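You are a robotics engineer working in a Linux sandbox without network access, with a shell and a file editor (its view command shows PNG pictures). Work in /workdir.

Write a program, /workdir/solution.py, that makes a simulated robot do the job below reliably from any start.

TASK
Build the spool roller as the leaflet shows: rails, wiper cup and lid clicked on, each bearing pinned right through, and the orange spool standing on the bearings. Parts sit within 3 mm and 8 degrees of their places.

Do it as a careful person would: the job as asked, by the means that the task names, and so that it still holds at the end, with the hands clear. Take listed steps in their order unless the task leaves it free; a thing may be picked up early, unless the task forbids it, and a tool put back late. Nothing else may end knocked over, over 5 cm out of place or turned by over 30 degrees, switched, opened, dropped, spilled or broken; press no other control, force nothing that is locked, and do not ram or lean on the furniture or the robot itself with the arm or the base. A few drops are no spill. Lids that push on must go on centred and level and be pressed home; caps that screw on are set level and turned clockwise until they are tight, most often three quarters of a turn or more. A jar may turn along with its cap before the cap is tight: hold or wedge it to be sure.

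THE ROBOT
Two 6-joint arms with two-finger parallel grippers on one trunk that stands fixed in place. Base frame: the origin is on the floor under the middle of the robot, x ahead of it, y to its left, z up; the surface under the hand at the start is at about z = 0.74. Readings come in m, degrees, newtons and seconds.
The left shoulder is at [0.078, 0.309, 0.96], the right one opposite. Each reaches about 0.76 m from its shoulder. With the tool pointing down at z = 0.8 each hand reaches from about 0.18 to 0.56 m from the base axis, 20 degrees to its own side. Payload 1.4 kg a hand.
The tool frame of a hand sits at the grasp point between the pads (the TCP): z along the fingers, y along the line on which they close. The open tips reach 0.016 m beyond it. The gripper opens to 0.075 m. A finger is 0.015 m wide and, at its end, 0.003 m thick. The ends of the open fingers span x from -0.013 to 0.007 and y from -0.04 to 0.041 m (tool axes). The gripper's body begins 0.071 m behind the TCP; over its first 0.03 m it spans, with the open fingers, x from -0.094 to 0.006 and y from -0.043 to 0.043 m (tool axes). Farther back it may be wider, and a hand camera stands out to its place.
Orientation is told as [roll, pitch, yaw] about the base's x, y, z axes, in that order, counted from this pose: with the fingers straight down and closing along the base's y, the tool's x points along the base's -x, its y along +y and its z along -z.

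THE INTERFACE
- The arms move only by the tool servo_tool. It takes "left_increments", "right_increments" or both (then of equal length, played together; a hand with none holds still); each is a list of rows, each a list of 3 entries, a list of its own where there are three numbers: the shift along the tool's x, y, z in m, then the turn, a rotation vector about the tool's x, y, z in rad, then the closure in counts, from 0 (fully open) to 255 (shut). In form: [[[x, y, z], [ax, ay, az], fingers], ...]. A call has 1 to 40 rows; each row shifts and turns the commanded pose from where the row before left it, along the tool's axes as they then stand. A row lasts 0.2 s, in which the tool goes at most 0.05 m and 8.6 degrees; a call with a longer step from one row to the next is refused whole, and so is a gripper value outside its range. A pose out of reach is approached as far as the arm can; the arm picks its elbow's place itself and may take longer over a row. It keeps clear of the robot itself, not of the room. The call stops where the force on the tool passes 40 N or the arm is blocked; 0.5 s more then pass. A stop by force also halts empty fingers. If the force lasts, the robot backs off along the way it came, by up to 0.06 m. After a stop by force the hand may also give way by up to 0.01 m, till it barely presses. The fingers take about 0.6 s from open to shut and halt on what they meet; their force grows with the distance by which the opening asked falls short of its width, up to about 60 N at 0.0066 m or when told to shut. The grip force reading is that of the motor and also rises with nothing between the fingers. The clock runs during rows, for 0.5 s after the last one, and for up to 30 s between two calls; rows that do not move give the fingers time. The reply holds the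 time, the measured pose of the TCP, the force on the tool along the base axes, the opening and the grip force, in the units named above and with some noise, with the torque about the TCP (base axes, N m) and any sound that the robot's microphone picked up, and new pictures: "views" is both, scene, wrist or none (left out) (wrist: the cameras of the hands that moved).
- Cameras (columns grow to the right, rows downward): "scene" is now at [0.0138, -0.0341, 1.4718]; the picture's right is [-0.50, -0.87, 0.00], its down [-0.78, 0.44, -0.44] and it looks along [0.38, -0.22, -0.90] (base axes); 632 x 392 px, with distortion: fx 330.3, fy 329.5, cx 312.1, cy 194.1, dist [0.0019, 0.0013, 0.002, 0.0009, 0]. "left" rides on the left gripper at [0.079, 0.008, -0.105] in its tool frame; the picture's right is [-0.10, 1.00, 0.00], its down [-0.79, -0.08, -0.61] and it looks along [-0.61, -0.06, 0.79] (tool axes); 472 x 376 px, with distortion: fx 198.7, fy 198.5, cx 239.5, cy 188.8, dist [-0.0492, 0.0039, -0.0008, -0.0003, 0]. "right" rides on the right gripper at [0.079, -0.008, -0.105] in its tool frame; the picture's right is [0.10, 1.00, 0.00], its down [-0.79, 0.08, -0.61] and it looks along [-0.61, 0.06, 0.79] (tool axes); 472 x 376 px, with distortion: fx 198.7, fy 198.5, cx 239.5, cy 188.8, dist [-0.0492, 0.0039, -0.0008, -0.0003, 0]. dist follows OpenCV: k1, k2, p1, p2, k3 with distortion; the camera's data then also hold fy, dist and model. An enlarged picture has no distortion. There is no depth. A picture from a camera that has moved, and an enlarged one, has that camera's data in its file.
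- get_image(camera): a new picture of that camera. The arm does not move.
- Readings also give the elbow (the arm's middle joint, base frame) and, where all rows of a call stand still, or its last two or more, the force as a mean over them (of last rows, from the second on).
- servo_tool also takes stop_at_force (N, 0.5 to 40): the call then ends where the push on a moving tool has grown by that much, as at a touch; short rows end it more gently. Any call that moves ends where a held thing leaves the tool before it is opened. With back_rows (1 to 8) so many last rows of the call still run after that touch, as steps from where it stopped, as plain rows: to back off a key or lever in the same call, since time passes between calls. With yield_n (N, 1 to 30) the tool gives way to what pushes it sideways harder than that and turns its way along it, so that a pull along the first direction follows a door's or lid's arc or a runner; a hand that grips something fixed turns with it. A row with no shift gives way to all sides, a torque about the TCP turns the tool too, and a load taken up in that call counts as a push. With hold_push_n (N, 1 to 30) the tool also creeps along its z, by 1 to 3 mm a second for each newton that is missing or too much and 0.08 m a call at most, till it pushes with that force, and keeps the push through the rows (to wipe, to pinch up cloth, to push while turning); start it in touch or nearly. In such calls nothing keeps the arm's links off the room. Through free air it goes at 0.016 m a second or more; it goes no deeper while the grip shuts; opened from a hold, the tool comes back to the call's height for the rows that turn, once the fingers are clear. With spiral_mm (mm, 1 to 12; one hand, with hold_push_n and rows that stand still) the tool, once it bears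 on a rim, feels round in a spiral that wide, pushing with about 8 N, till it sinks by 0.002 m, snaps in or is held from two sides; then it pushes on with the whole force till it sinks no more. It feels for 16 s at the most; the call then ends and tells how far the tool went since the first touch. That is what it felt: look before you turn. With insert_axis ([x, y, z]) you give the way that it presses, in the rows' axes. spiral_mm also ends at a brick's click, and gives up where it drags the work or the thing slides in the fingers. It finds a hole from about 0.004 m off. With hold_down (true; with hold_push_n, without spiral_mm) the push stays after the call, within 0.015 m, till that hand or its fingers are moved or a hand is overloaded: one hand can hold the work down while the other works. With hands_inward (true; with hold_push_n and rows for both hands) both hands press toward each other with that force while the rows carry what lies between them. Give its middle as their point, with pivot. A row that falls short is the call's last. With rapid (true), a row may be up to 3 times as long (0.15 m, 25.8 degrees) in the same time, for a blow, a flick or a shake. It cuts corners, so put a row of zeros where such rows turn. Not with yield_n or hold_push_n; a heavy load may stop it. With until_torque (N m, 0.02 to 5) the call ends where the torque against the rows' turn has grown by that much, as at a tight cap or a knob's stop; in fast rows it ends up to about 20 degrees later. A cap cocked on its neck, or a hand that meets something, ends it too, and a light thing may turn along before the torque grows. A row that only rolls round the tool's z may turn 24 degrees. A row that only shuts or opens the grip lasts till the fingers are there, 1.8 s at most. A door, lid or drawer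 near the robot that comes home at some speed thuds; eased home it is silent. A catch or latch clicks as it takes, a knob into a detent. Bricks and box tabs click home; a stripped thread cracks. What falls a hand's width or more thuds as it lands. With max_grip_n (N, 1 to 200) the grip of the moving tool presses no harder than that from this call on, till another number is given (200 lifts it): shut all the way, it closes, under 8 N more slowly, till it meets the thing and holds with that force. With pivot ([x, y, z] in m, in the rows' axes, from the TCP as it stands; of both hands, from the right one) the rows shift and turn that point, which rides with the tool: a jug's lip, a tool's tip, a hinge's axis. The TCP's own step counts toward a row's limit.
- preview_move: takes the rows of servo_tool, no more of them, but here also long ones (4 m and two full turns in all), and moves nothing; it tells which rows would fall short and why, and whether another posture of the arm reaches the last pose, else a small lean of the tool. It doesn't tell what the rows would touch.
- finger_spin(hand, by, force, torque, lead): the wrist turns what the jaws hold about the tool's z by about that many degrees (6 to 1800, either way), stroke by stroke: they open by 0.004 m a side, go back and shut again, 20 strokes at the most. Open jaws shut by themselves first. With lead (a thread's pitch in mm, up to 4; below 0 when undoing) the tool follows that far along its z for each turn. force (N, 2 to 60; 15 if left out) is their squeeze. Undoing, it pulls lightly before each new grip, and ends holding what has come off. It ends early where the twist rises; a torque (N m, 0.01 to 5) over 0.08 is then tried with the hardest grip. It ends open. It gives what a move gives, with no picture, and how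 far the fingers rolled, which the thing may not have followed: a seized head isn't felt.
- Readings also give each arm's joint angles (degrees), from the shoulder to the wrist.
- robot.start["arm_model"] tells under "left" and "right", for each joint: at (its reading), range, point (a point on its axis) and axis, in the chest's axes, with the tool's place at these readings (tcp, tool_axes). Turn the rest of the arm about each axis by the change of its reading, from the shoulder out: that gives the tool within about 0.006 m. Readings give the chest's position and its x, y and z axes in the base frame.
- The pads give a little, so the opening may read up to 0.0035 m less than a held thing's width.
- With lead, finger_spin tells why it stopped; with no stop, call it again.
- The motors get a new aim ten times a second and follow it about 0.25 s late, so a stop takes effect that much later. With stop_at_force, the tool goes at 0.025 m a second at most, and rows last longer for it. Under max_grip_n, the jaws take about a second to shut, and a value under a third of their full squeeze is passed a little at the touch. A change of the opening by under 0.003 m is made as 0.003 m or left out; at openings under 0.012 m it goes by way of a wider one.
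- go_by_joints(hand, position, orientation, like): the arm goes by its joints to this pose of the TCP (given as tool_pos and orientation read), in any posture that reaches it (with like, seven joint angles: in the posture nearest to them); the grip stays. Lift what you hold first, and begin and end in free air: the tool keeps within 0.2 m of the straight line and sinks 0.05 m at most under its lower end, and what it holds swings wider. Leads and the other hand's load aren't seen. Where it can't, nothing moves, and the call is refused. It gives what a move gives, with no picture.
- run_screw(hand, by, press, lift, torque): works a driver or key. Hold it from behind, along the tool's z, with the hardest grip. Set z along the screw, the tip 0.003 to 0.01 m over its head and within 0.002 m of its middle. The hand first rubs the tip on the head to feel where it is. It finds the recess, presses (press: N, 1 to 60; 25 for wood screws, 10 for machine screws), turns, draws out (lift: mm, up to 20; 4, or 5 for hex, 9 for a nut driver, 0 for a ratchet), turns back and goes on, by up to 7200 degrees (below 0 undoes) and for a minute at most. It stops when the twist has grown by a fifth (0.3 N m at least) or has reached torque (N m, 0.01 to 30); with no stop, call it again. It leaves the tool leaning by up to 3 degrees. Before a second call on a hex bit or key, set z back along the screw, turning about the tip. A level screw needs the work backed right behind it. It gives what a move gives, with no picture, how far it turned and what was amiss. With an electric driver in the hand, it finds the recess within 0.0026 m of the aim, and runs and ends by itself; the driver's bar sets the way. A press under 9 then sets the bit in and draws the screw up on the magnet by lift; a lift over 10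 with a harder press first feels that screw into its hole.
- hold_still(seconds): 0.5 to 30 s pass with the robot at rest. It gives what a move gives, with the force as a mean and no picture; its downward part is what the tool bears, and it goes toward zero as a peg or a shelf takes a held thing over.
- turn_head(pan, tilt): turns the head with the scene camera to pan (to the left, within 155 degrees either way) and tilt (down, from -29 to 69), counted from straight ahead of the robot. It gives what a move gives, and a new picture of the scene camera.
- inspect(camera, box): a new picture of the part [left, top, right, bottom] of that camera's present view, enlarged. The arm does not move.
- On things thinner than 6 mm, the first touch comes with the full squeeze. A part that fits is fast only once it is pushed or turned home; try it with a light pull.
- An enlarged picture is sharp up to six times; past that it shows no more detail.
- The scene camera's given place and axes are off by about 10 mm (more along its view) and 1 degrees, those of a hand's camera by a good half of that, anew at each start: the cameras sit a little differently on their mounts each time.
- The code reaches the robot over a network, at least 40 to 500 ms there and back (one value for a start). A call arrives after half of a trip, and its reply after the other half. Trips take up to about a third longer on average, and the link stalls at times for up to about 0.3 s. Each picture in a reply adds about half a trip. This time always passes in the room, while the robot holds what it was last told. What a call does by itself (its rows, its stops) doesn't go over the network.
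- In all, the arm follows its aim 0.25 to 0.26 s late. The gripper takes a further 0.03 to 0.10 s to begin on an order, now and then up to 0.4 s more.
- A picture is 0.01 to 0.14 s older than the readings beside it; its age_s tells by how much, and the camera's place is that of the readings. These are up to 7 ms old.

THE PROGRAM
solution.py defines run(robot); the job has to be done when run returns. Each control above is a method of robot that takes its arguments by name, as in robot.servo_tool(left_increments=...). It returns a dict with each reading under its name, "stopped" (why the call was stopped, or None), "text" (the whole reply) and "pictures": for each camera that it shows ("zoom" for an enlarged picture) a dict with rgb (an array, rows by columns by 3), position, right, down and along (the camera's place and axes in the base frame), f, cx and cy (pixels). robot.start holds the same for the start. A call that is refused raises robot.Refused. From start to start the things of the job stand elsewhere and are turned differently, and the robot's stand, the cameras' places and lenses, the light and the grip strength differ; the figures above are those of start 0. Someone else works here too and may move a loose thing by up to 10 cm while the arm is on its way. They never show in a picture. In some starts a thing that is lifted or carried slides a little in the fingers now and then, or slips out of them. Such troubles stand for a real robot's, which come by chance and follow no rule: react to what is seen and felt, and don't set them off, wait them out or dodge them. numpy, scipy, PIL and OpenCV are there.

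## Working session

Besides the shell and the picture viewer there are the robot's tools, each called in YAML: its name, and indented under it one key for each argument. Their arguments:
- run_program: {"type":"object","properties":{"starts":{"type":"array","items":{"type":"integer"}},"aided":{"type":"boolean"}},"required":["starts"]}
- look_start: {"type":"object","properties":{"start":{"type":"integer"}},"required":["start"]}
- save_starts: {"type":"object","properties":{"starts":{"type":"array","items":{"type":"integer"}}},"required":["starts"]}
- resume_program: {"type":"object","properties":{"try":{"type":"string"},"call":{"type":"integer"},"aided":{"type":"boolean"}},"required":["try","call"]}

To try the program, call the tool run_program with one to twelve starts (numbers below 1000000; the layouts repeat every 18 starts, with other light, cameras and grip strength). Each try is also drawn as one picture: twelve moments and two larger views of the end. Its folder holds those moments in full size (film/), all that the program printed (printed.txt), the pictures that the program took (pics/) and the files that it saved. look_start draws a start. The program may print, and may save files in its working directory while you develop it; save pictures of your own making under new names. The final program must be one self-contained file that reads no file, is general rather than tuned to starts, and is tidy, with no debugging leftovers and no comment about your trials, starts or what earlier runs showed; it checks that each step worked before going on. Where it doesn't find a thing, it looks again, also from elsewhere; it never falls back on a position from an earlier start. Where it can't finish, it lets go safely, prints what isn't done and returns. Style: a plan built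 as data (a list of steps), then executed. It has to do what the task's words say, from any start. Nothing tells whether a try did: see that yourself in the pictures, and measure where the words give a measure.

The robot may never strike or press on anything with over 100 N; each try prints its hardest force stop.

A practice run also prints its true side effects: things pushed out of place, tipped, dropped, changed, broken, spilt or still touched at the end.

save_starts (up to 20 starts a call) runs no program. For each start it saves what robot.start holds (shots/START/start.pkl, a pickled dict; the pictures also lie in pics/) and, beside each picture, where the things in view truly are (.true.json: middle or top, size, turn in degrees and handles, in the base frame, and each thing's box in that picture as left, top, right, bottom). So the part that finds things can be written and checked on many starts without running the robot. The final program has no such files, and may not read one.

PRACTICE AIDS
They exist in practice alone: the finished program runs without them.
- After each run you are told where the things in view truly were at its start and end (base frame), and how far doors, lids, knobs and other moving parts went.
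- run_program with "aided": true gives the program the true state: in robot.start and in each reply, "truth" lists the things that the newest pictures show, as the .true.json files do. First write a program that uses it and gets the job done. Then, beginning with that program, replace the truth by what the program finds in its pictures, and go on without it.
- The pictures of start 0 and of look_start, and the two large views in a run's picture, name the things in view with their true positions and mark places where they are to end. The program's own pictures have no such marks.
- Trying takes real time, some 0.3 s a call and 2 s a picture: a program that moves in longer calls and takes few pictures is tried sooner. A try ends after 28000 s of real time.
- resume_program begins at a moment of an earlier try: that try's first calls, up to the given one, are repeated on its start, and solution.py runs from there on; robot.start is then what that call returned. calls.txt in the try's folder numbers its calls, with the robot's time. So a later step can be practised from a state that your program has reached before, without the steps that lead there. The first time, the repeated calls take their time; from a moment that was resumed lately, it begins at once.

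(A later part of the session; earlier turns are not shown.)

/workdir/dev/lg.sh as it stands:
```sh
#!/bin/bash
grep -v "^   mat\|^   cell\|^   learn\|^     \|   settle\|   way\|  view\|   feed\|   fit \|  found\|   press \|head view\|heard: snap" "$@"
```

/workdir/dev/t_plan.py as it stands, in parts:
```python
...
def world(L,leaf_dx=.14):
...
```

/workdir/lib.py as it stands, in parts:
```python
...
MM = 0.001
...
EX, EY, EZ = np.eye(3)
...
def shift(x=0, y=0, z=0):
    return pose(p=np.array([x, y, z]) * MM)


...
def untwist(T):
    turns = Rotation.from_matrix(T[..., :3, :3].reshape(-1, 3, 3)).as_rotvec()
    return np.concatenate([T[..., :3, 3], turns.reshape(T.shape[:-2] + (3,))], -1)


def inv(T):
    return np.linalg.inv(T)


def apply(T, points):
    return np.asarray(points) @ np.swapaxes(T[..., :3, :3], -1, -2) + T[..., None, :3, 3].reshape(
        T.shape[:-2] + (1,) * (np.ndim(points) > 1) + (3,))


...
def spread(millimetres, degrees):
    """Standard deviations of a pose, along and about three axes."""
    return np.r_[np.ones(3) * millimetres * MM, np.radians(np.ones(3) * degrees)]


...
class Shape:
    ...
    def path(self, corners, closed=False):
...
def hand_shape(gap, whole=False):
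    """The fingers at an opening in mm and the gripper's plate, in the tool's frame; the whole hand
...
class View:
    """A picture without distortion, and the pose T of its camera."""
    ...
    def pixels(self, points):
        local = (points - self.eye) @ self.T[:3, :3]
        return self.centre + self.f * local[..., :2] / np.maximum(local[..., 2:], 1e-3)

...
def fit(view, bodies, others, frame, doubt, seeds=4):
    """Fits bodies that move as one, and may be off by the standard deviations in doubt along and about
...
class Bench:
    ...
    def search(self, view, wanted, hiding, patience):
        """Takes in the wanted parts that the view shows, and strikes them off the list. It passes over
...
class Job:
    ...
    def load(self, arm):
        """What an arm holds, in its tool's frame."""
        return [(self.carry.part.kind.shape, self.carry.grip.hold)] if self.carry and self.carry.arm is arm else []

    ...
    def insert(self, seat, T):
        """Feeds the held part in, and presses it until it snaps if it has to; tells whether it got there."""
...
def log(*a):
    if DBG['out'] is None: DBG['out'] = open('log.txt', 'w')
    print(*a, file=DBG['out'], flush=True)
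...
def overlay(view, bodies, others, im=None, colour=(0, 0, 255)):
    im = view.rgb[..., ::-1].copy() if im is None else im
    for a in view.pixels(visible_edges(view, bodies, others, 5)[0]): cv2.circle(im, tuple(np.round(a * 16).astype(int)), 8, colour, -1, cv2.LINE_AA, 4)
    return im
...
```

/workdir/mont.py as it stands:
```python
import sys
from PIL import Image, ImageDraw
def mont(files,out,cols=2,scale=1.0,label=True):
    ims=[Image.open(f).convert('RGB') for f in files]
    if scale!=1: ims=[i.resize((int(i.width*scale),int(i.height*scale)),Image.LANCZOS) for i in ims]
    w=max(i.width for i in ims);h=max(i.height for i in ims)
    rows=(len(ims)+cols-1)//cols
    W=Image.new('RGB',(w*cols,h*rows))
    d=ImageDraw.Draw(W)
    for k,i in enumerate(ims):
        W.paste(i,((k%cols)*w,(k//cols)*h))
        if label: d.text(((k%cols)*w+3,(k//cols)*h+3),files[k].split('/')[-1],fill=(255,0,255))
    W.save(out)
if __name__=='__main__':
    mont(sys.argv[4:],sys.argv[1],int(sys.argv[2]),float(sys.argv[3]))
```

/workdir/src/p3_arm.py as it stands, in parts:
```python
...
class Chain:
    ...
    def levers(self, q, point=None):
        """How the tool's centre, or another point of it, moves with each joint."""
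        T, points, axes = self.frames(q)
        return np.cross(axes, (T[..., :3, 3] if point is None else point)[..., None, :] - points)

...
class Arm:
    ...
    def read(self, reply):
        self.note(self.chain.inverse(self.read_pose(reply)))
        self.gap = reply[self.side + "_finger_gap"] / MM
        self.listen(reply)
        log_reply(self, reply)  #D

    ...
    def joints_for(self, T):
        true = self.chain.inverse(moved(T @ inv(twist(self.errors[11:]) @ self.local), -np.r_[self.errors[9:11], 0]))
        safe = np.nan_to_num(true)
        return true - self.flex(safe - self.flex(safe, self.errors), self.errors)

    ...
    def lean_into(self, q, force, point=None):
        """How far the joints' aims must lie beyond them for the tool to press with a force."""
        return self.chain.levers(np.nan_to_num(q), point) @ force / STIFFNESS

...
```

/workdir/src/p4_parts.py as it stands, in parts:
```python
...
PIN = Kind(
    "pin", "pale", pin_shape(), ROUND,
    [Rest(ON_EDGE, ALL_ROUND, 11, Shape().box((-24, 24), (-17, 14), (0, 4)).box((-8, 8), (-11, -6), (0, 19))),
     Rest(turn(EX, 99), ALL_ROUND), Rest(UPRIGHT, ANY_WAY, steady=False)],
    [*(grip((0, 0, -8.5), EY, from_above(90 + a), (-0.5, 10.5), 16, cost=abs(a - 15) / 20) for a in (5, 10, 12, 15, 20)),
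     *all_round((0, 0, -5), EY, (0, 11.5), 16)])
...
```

```bash
cd /workdir && cat > dev/seg.py <<'EOF'
import sys,re
# seg.py run  start-regex  end-regex [nth]
L=open('/workdir/runs/%s/log.txt'%sys.argv[1]).read().split('\n'); n=int(sys.argv[4]) if len(sys.argv)>4 else 0
a=[i for i,l in enumerate(L) if re.search(sys.argv[2],l)][n]; b=next((i for i in range(a+1,len(L)) if re.search(sys.argv[3],L[i])),len(L))
for l in L[a:b+1]:
    if not re.match(r'   mat|   learn|     |   way|   cell',l): print(re.sub(r' +',' ',l)[:130])
EOF
python3 dev/seg.py 031_start234 "== near left pin" "pinched" | tail -n +12; echo; python3 dev/seg.py 031_start243 "set down pin" "pinched" 1 | tail -n +12
```

```text
 fit match 0.89 n 52 surprise 0.1 [-0.02 -0.01 -2.09 0. -0.27 0.13]
 fit match 0.75 n 583 surprise 0.0 [ 0.19 0.1 0. -0. -0. -0.17]
 settle [-0.39 -0.21 1.25]
 view 41 left near left pin t 398.1 call 252
 fit match 0.91 n 150 surprise 0.4 [-0.79 0.04 0.38 -0. 0.58 0.21]
 fit match 0.82 n 1031 surprise 0.8 [-0.51 -0.34 0.36 -0.06 -0.08 -0. ]
 feed left 26.7 [ 0.03 0. -0.39] strain 2.4 stalls 0 rot [ 0.63 -0.11 0.02]
 feed left 23.8 [ 0.61 0. -1.03] strain 2.3 stalls 0 rot [ 0.41 -0.01 -0.01]
 feed left 23.8 [ 0.87 0. -0.56] strain 4.7 stalls 1 rot [ 0.53 -0.01 0.19]
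 feed left 23.8 [-0.59 0. -4.03] strain 6.8 stalls 0 rot [0.54 0.18 0.25]
 feed left 23.6 [-0.49 0. -2.25] strain 7.1 stalls 0 rot [0.63 0.28 0.22]
 feed left 23.1 [-0.86 0. -2.46] strain 9.5 stalls 1 rot [0.64 0.18 0.24]
 feed left 22.7 [-1.52 -0. -0.29] strain 9.7 stalls 2 rot [0.33 0.19 0.1 ]
 feed left 18.1 [ 0.44 -0. 1.44] strain 6.2 stalls 0 rot [-0.56 -0.09 -0.06]
 feed left 16.9 [ 0.15 -0. 1.44] strain 7.0 stalls 0 rot [-0.66 -0.18 -0.13]
 feed left 14.8 [ 0.09 -0. 1.37] strain 6.9 stalls 0 rot [0.16 0.29 0.03]
 feed left 14.3 [ 0.01 -0. 1.53] strain 8.2 stalls 1 rot [0.37 0.39 0.1 ]
 feed left 14.1 [-0.19 -0. 1.37] strain 9.4 stalls 2 rot [0.48 0. 0.2 ]
 insert near left pin True left 14.1 clicks 0
 pinch with left [np.float64(0.9), np.float64(0.3)]
 view 42 left near left pin t 422.6 call 268
 fit match 0.78 n 1224 surprise 0.0 [-0.15 -0.12 0. -0. -0. 0.12]
 fit match 0.39 n 89 surprise 0.0 [ 0.14 -0.3 0.22 0.13 0. -0.18]
 seated? near left pin match 0.39 [ 0.16 13.79 0.23]
 settle [-0.47 -0.29 1.08]
 settle [-0.66 1.79 -2.01]
 settle [ 1.79 -0.18 -1.27]
 settle [ 1.24 0.24 -1.76]
 settle [-0.59 0.79 -3.22]
 pinch gap 46.6 [-1.97 -0.5 -2.12]
 pinch gap 42.6 [ 0.21 -3.36 3.23]
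 pinch gap 39.7 [ 0.31 -3.69 3.22]
 pinch gap 35.5 [ 0.86 -7.14 5.35]
 pinch gap 31.7 [ 0.35 -7.51 4.05]
 pinched near left pin gap 19.4 clicks 0

 fit match 0.55 n 56 surprise 0.7 [ 0.3 -0.01 4.94 0. -0.18 0.16]
 fit match 0.67 n 589 surprise 0.0 [0.11 0.2 0. 0. 0. 0.19]
 settle [-2.25 1.62 -0.61]
 settle [-1.04 2.79 -0.21]
 view 60 right near right pin t 792.9 call 426
 fit match 0.45 n 169 surprise 2.0 [ 0.64 -0.01 1.56 0. -3.59 0.88]
 fit match 0.74 n 921 surprise 0.8 [-0.17 -0.46 0.51 0.02 0.01 -0.12]
 feed left 24.1 [ 0.81 0.01 -1.84] strain 3.1 stalls 0 rot [ 3.82 0.07 -0.51]
 feed left 27.7 [3.12 0.02 0.15] strain 8.0 stalls 0 rot [ 1.65 -0.45 -0.54]
 feed left 26.2 [ 1.28 0.01 -0.04] strain 7.1 stalls 0 rot [ 0.77 -0.02 -0.25]
 feed left 26.8 [ 0.78 0. -0.22] strain 7.8 stalls 0 rot [-0.04 -0.08 -0.16]
 feed left 25.8 [0.21 0. 0.59] strain 7.3 stalls 0 rot [ 0.05 -0.18 -0.07]
 feed left 24.6 [-0.05 -0. -0.47] strain 8.2 stalls 0 rot [ 0.16 0.11 -0.13]
 feed left 21.1 [-0.42 -0. -0.05] strain 7.2 stalls 0 rot [-0.04 0.02 0.26]
 feed left 18.2 [0.43 0. 0.41] strain 7.4 stalls 0 rot [-0.05 -0.08 0.44]
 feed left 18.0 [ 0.01 0. -0.29] strain 9.0 stalls 1 rot [-0.16 0.23 -0. ]
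 feed left 15.8 [-0.8 -0. -2.13] strain 8.5 stalls 0 rot [-0.69 0.17 -0.21]
 feed left 15.4 [-1. -0. -2.03] strain 10.1 stalls 1 rot [-0.69 0.17 -0.21]
 feed left 12.4 [ 0.19 0. -2.87] strain 10.4 stalls 0 rot [-0.21 -0.04 -0.15]
 insert near right pin True left 12.4 clicks 0
 pinch with right [np.float64(0.4), np.float64(0.2)]
 view 61 right near right pin t 816.4 call 442
 fit match 0.74 n 1276 surprise 0.0 [-0.16 -0.2 0. 0. -0. -0.23]
 fit match 0.38 n 79 surprise 0.8 [-0. -4.05 -0. -0.07 -0. 0.27]
 seated? near right pin match 0.38 [ 0.02 -16.49 0.01]
 settle [2.2 2.19 1.72]
 settle [-1.47 -0.89 -3.65]
 settle [ 1.26 -1.11 3.62]
 settle [2.72 0.16 1.69]
 settle [ 1.88 -0.06 0.2 ]
 pinch gap 43.7 [ 0.68 1.16 -0.69]
 pinch gap 40.8 [0.2 2.88 0.01]
 pinch gap 37.7 [ 0.11 4.1 -0.09]
 pinch gap 34.8 [0.22 5.54 0.01]
 pinch gap 31.7 [ 0.77 7.34 -0.11]
 pinched near right pin gap 20.0 clicks 0
```

```bash
cd /workdir && python3 mont.py /tmp/m.png 4 1 runs/031_start234/v/041.png runs/031_start234/v/042.png runs/031_start234/v/043.png runs/031_start243/v/059.png runs/031_start243/v/060.png runs/031_start243/v/061.png runs/031_start243/v/062.png runs/031_start243/v/065.png
```

```text
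(no output)
```

View /tmp/m.png

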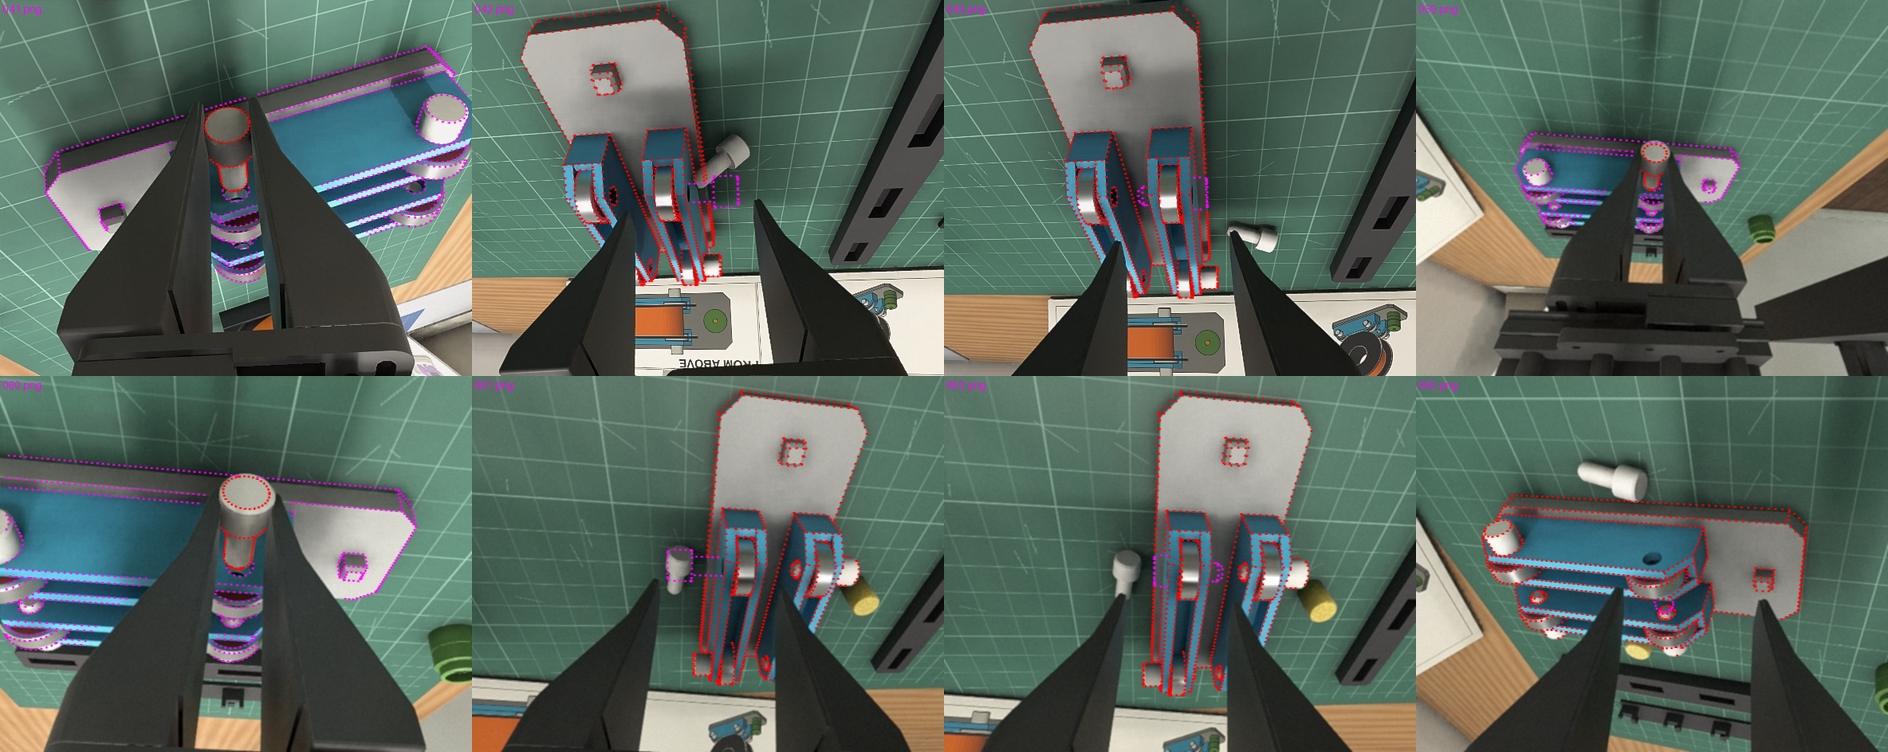

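```bash
cd /workdir && python3 dev/seg.py 031_start243 "set down pin" "view 59" 1; python3 - <<'EOF'
import pickle,glob,re
for n in (58,59,60):
    d=pickle.load(open('/workdir/runs/031_start243/v/%03d.pkl'%n,'rb')); print(n,d['gap'])
for f in sorted(glob.glob('/workdir/runs/031_*/log.txt')):
    L=open(f).read().split('\n'); out=[]
    for i,l in enumerate(L):
        if re.search('insert .* pin',l):
            m=re.search(r'left ([\d.]+) \[(.*?)\] strain ([\d.]+)',L[i-1]); x=[float(a) for a in m[2].split()]; n=0
            while 'feed' in L[i-1-n]: n+=1
            out.append('%s x%.1f z%.1f s%s n%d'%(m[1],x[0],x[2],m[3],n))
    print(f[-16:-8],' | '.join(out))
EOF
for s in 238 243 244; do grep -B9 -A6 "heard: pop" runs/031_start$s/log.txt | grep -v "   mat\|learn\|   fit\|way" | sed 's/  */ /g' | cut -c1-90 | tr '\n' '|'; echo; echo; done
```

```text
 set down pin [-1. 0.96 -0.33]
 plan right cost 0.7 [370.08 -69.74 747.09] stop None
 view 58 right near right pin t 774.4 call 414
 fit match 0.88 n 111 surprise 0.2 [-0.06 -1.02 0.03 -0.01 -0.07 0.85]
 pick look pin match 0.88 [-0.06 -1.02 0.03]
 settle [ 0.13 0.87 -0.17]
 settle [-2.16 -0.66 -0.25]
 settle [-1.27 -1.06 -1.06]
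 settle [ 0.74 0.34 -0.1 ]
 gripped gap 14.6 tilt 6
 view 59 right near right pin t 788.9 call 422
58 28.099999999999998
59 14.6
60 14.6
start234 13.8 x-0.1 z0.5 s7.1 n12 | 14.1 x-0.2 z1.4 s9.4 n12 | 12.3 x-0.3 z1.3 s11.3 n20 | 10.8 x0.4 z-0.1 s3.8 n12 | 13.2 x0.1 z0.1 s5.3 n12
start238 14.6 x-0.5 z1.0 s9.1 n12 | 12.1 x-0.3 z0.7 s3.6 n11 | 13.4 x0.1 z-0.0 s2.5 n11 | 13.2 x-0.0 z0.9 s4.9 n12
start239 14.1 x-1.0 z0.7 s11.0 n13 | 14.2 x-1.2 z0.6 s10.4 n14 | 10.4 x0.8 z-0.3 s3.9 n12 | 14.3 x-0.4 z0.1 s6.5 n10
start243 14.5 x-0.3 z-0.4 s6.7 n8 | 13.4 x-0.0 z-0.1 s3.2 n10 | 14.6 x-0.2 z0.6 s8.9 n20 | 12.4 x0.2 z-2.9 s10.4 n12
start244 12.5 x-0.2 z1.0 s5.3 n9 | 14.3 x-0.7 z0.3 s10.0 n12 | 13.3 x0.3 z0.5 s8.0 n11
 settle [-0.92 -1.99 -4.98]| settle [0.87 2.83 5.08]| settle [0.31 0.95 1.8 ]| settle [ 0.99 -0.12 1. ]| settle [ 0.02 -1.03 -2.18]| pinch gap 45.6 [-0.87 0.81 -1.91]| pinch gap 41.7 [-0.78 2.07 -0.52]| pinch gap 37.8 [-1.12 4.13 0.06]| pinch gap 33.9 [-0.64 5.9 0.55]| !! 517.8 None ['heard: pop']| pinch gap 32.4 [-1.04 6.51 0.75]| pinched far right pin gap 32.4 clicks -1| !! 524.7 None ['heard: snap']| view 50 right far right pin t 526.1 call 357|

 seated? far right pin match 0.47 [ -0.38 -16.81 -0.34]| settle [ 1.2 -0. 0.62]| settle [-1.88 -0.87 -2.48]| settle [ 1.33 1.18 -0. ]| pinch gap 47.6 [ 1.73 0.6 -0.33]| !! 642.9 None ['heard: pop']| pinch gap 41.3 [1.77 1.44 0.29]| pinch gap 38.5 [2.53 3.4 0.41]| pinch gap 35.4 [2.76 4.1 0.92]| pinch gap 34.3 [3.52 5.01 0.58]| pinched far right pin gap 34.3 clicks -1| view 52 right far right pin t 650.6 call 356|

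 settle [0.06 0.78 0.95]| settle [1.27 0.4 0.72]| settle [1.12 0.19 0.82]| settle [-0.57 1.49 -2.52]| pinch gap 42.7 [ 0.1 -0.94 -1.7 ]| pinch gap 39.5 [-0.67 -2.64 -0.98]| pinch gap 36.7 [-0.22 -3.9 0.14]| pinch gap 33.9 [-0.43 -4.43 0.27]| pinch gap 33.3 [-0.72 -5.38 -0.14]| !! 630.7 None ['heard: pop']| pinched far left pin gap 32.9 clicks -1| !! 632.6 None ['heard: snap']| view 47 left far left pin t 634.3 call 327|
```

```bash
cd /workdir && python3 dev/seg.py 031_start244 "== near right pin" "TROUBLE" | cut -c1-110; echo; python3 dev/seg.py 031_start244 "== far left bearing" "insert" | grep -v "settle\|feed\|found\|fit" | cut -c1-200; grep -A3 "pinched far right pin gap 32.0" runs/031_start243/log.txt | head -1; grep "press again" runs/031_*/log.txt; cat > /tmp/a.py <<'EOF'
import sys; sys.path.insert(0,'/workdir/dev')
from t_plan import *
import glob
arms,*_=world(4)
for f in sorted(glob.glob('/workdir/runs/031_start238/v/*.pkl'))[-4:]:
    d=pickle.load(open(f,'rb')); a=arms[d['side']=='right']; q=a.joints_for(d['tool']); print(f[-7:],d['tag'],d['gap'],a.lean_into(q,EZ,apply(d['tool'],50*MM*EZ))@a.chain.levers(q)/MM)
EOF
python3 /tmp/a.py
```

```text
== near right pin t 832.1 call 436
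 no route 5
 plan left cost 4.5 [590.48 160.65 758.99] stop [365.26 -10.73 747.95]
 view 60 left near right pin t 852.4 call 441
 fit match 0.87 n 73 surprise 0.2 [ 0.01 0.75 0.02 -0.04 0. 1.32]
 pick look pin match 0.87 [0.01 0.75 0.02]
 settle [ 0.53 -0.9 2.31]
 settle [ 1.62 -1.12 2.4 ]
 settle [-0.77 4.14 -1.16]
 settle [1.75 0.56 1.16]
 settle [ 1.96 -0.33 1.15]
 settle [-0.55 -0.81 -1.8 ]
 gripped gap 14.7 tilt 21
 view 61 left near right pin t 872.8 call 453
 fit match 0.75 n 40 surprise 0.1 [-0.09 0. -0.71 0. 0.39 0.45]
TROUBLE near right pin the hand has no room

== far left bearing t 322.2 call 158
 plan right cost 2.5 [426.64 91.42 757.99] stop None
 view 23 right far left bearing t 328.6 call 161
 pick look bearing match 0.66 [ 0.9 -0.46 0.01]
 gripped gap 8.8 tilt 20
TROUBLE far left bearing the hand has no room
== far left bearing t 339.5 call 169
 head view 24
TROUBLE far left bearing the hand has no room
== far left bearing t 351.1 call 178
 head view 25
 view 26 right far left bearing t 380.5 call 187
 set down bearing [-1.74 -0.19 -0.22]
 plan right cost 1.6 [ 388.87 -129.97 755. ] stop None
 view 27 right far left bearing t 389.9 call 194
 pick look bearing match 0.76 [4.43 1.63 0.02]
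 gripped gap 8.4 tilt 0
 view 28 right far left bearing t 405.3 call 201
 view 29 right far left bearing t 408.5 call 204
 insert far left bearing True left 14.6 clicks 0
  pinched far right pin gap 32.0 clicks -1
runs/031_start243/log.txt:  press again right rail True
runs/031_start244/log.txt:  press again right rail True
078.pkl spool 55.800000000000004 [ 2.99 -1.29  5.24]
079.pkl spool 43.8 [ 2.97 -1.16  5.13]
080.pkl spool 43.8 [ 3.17 -1.29  5.19]
081.pkl spool 55.800000000000004 [ 3.2  -1.38  5.42]
```

```bash
cd /workdir && grep -B12 -A3 "was blocked" runs/031_start244/log.txt | sed 's/  */ /g' | cut -c1-120; cat > /tmp/a.py <<'EOF'
import sys; sys.path.insert(0,'/workdir/dev')
from data import *
ims=[]
for run,n in (('031_start243',59),('031_start243',60),('031_start234',40),('031_start234',41)):
    d=pickle.load(open('/workdir/runs/%s/v/%03d.pkl'%(run,n),'rb')); v=View(d['picture']); v.T=d['T']; tool=d['tool']; hand=(hand_shape(round(d['gap'])),tool)
    for doubt in ((1.5,.3,6),(6,.3,6)):
      for seeds in (4,8):
        f=fit(v,[(PIN.shape,tool@PIN.grips[3].hold)],[hand],tool@shift(z=8),spread(doubt,(.4,4,1.5)),seeds)
        print(n,doubt,seeds,'%.2f'%f.match,f.count,untwist(inv(tool@shift(z=8))@f.change@tool@shift(z=8))/spread(1,1))
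    im=overlay(v,[(PIN.shape,f.change@tool@PIN.grips[3].hold)],[hand]); c=v.pixels(apply(tool,10*MM*EZ)).astype(int); r=60 if n in(59,40) else 110
    ims.append(cv2.resize(im[max(c[1]-r,0):c[1]+r,c[0]-r:c[0]+r],(440,440),interpolation=cv2.INTER_CUBIC))
cv2.imwrite('/tmp/m.png',np.hstack(ims))
EOF
python3 /tmp/a.py
```

```text
 feed left 12.9 [ 0.65 -0.94 -0. ] strain 2.9 stalls 0 rot [-0.03 0.13 -0.13]
 feed left 12.9 [ 0.88 -0.67 -0. ] strain 3.3 stalls 0 rot [ 0.03 0.02 -0.05]
 feed left 13.8 [ 2.21 0.38 -0. ] strain 5.8 stalls 0 rot [ 0.26 -0.39 -0.06]
 feed left 12.3 [ 0.71 0.44 -0. ] strain 6.4 stalls 0 rot [ 0.19 -0.39 -0.03]
 feed left 9.7 [-0.7 -0.36 0. ] strain 6.2 stalls 0 rot [ 0.02 -0.08 -0.04]
 feed left 7.4 [-0.82 -0.05 0. ] strain 6.3 stalls 0 rot [0.03 0.02 0.04]
 feed left 6.9 [-0.41 0.22 0. ] strain 8.0 stalls 1 rot [0.03 0.02 0.06]
 feed left 0.8 [-0.24 0.19 0. ] strain 4.7 stalls 0 rot [-0.2 0.44 -0.01]
 press 5 [-1.42 0.39 -1.04] [-2.5, -0.8, 5.9]
 press 8 [-2.35 1.06 -2.32] [-2.3, -0.5, 8.3]
 press 11 [-3.12 1.19 -3.33] [2.9, 2.5, 8.7]
 press 14 [-4.95 1.03 -5.44] [2.2, 2.4, 11.7]
 !! 290.6 stopped in row 2 (right hand): the arm was blocked; the commanded pose is now the measured one ['stopped in ro
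 insert right rail True left 0.8 clicks 0
 view 21 right right rail t 295.2 call 143
 mat 92 inl 0.94 sd [0.04 0.07 0.06] d [ 0.05 -0.47 -0.59]
59 (1.5, 0.3, 6) 4 0.53 56 [ 0.64  0.01  6.49 -0.   -0.52 -0.01]
59 (1.5, 0.3, 6) 8 0.53 56 [ 0.64  0.01  6.49 -0.   -0.52 -0.01]
59 (6, 0.3, 6) 4 0.75 61 [ 7.26 -0.04  0.45  0.02 -2.31  0.81]
59 (6, 0.3, 6) 8 0.75 61 [ 7.28 -0.04  0.44  0.02 -2.31  0.81]
60 (1.5, 0.3, 6) 4 0.42 169 [ 0.99 -0.06  8.16  0.02 -3.65  1.05]
60 (1.5, 0.3, 6) 8 0.42 169 [ 1.07 -0.05  8.31  0.02 -4.08  1.02]
60 (6, 0.3, 6) 4 0.81 174 [ 7.77  0.11 -0.64  0.01 -1.63  1.18]
60 (6, 0.3, 6) 8 0.80 174 [ 7.77  0.11 -0.64  0.01 -1.64  1.17]
40 (1.5, 0.3, 6) 4 0.89 52 [-0.21 -0.   -2.25  0.   -0.15  0.11]
40 (1.5, 0.3, 6) 8 0.89 52 [-0.21 -0.   -2.25  0.   -0.15  0.11]
40 (6, 0.3, 6) 4 0.89 52 [-0.66 -0.01 -1.67  0.   -0.28  0.14]
40 (6, 0.3, 6) 8 0.89 52 [-0.66 -0.01 -1.67  0.   -0.28  0.14]
41 (1.5, 0.3, 6) 4 0.91 149 [-1.28  0.04 -1.17  0.    0.33  0.35]
41 (1.5, 0.3, 6) 8 0.91 149 [-1.28  0.04 -1.17  0.    0.33  0.35]
41 (6, 0.3, 6) 4 0.91 151 [-1.7   0.01 -0.64  0.01  0.2   0.34]
41 (6, 0.3, 6) 8 0.91 151 [-1.7   0.01 -0.64  0.01  0.2   0.34]
```

View /tmp/m.png

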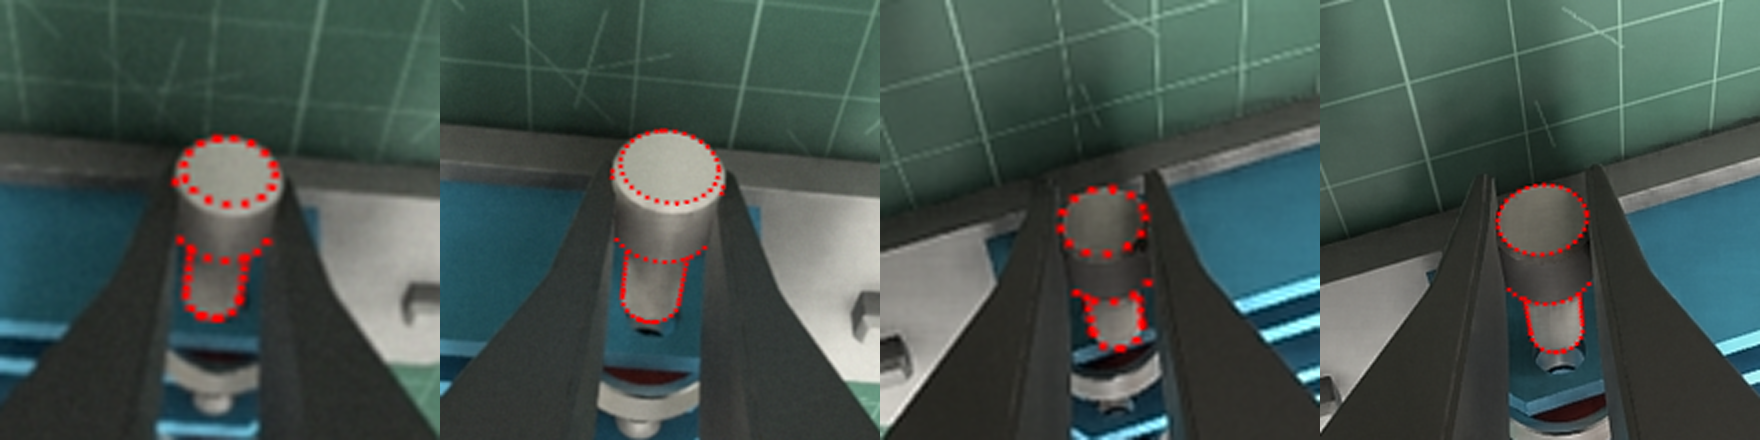

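```bash
cd /workdir && for s in 239 243; do grep -B7 -A4 "held up.*-1[3-9]\.[0-9]*\]" runs/031_start$s/log.txt | grep -v "   mat\|learn" | sed 's/  */ /g' | cut -c1-100; echo; done; dev/lg.sh runs/031_start239/log.txt | grep "^==" | tr '\n' ' '; dev/lg.sh runs/031_start243/log.txt | sed -n 3,8p
```

```text
 view 70 right wiper lid t 1011.4 call 504
 fit match 0.86 n 77 surprise 0.4 [ 0.84 -0.02 -0.1 -0.02 -0.85 -0. ]
 settle [-0.11 1.23 2. ]
 settle [-0.01 0.93 1.71]
 set down lid [-0.47 1.56 4.11]
 held up [ 3.4 -1.66 -13.88]
 plan right cost 0.0 [ 274.88 -107.78 752. ] stop None
 way rise (0, 0) spare 4.6 12
 view 71 right wiper lid t 1024.5 call 512

 way rise (20, 20) spare 1.5 26
 view 25 left near left bearing t 291.3 call 137
 fit match 0.86 n 539 surprise 0.0 [ 0.04 -0.06 -0. 0. -0. 0.03]
 settle [-0.03 -1.41 7.11]
 settle [-0.35 -1.64 6.61]
 held up [ 3.74 3.8 -15.47]
 view 26 left near left bearing t 295.2 call 141
 fit match 0.89 n 873 surprise 1.0 [ 0.11 -0.29 -0.44 0.02 -0.14 0.05]
 feed left 35.9 [-0.07 -1.16 -0. ] strain 18.6 stalls 0 rot [-0.3 0. -0.09]
 feed left 36.6 [-3.32 0.84 -0. ] strain 2.2 stalls 0 rot [ 0.14 0.61 -0.03]
--
 gripped gap 8.6 tilt 5
 way rise (40, 40) spare 1.5 21
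 view 29 left far right bearing t 329.7 call 168
 fit match 0.85 n 664 surprise 0.0 [-0.29 -0.03 0. 0. 0. -0.12]
 settle [-1.46 0.86 9.68]
 held up [ 4.42 -2.05 -16.63]
 settle [-0.86 0.91 9.61]
 view 30 left far right bearing t 332.6 call 171
 fit match 0.83 n 715 surprise 1.5 [-0.22 0.59 -0.06 0.17 -0.08 0.13]
 feed left 38.5 [-1.16 0.2 -0. ] strain 19.7 stalls 0 rot [ 0.25 0.15 -0.34]

== left rail t 0 call 0 == right rail t 149.3 call 64 == far left bearing t 232.1 call 113 == near left bearing t 282.0 call 137 == far right bearing t 316.8 call 159 == near right bearing t 362.1 call 184 == far left pin t 395.4 call 207 == near left pin t 477.9 call 254 == far right pin t 553.3 call 295 == near right pin t 680.7 call 360 == wiper cup t 805.2 call 423 == felt plug t 915.1 call 461 == wiper lid t 962.5 call 487 == spool t 1063.2 call 540   plan left cost 1.0 [437.81 -62.22 757.75] stop None
  pick look rail match 0.38 [-3.2   4.14 -0.04]
TROUBLE left rail the rail is not where it was
== left rail t 98.4 call 34
  plan left cost 0.4 [340.24 -58.64 757.75] stop None
  pick look rail match 0.90 [ 0.03  0.07 -0.08]
```

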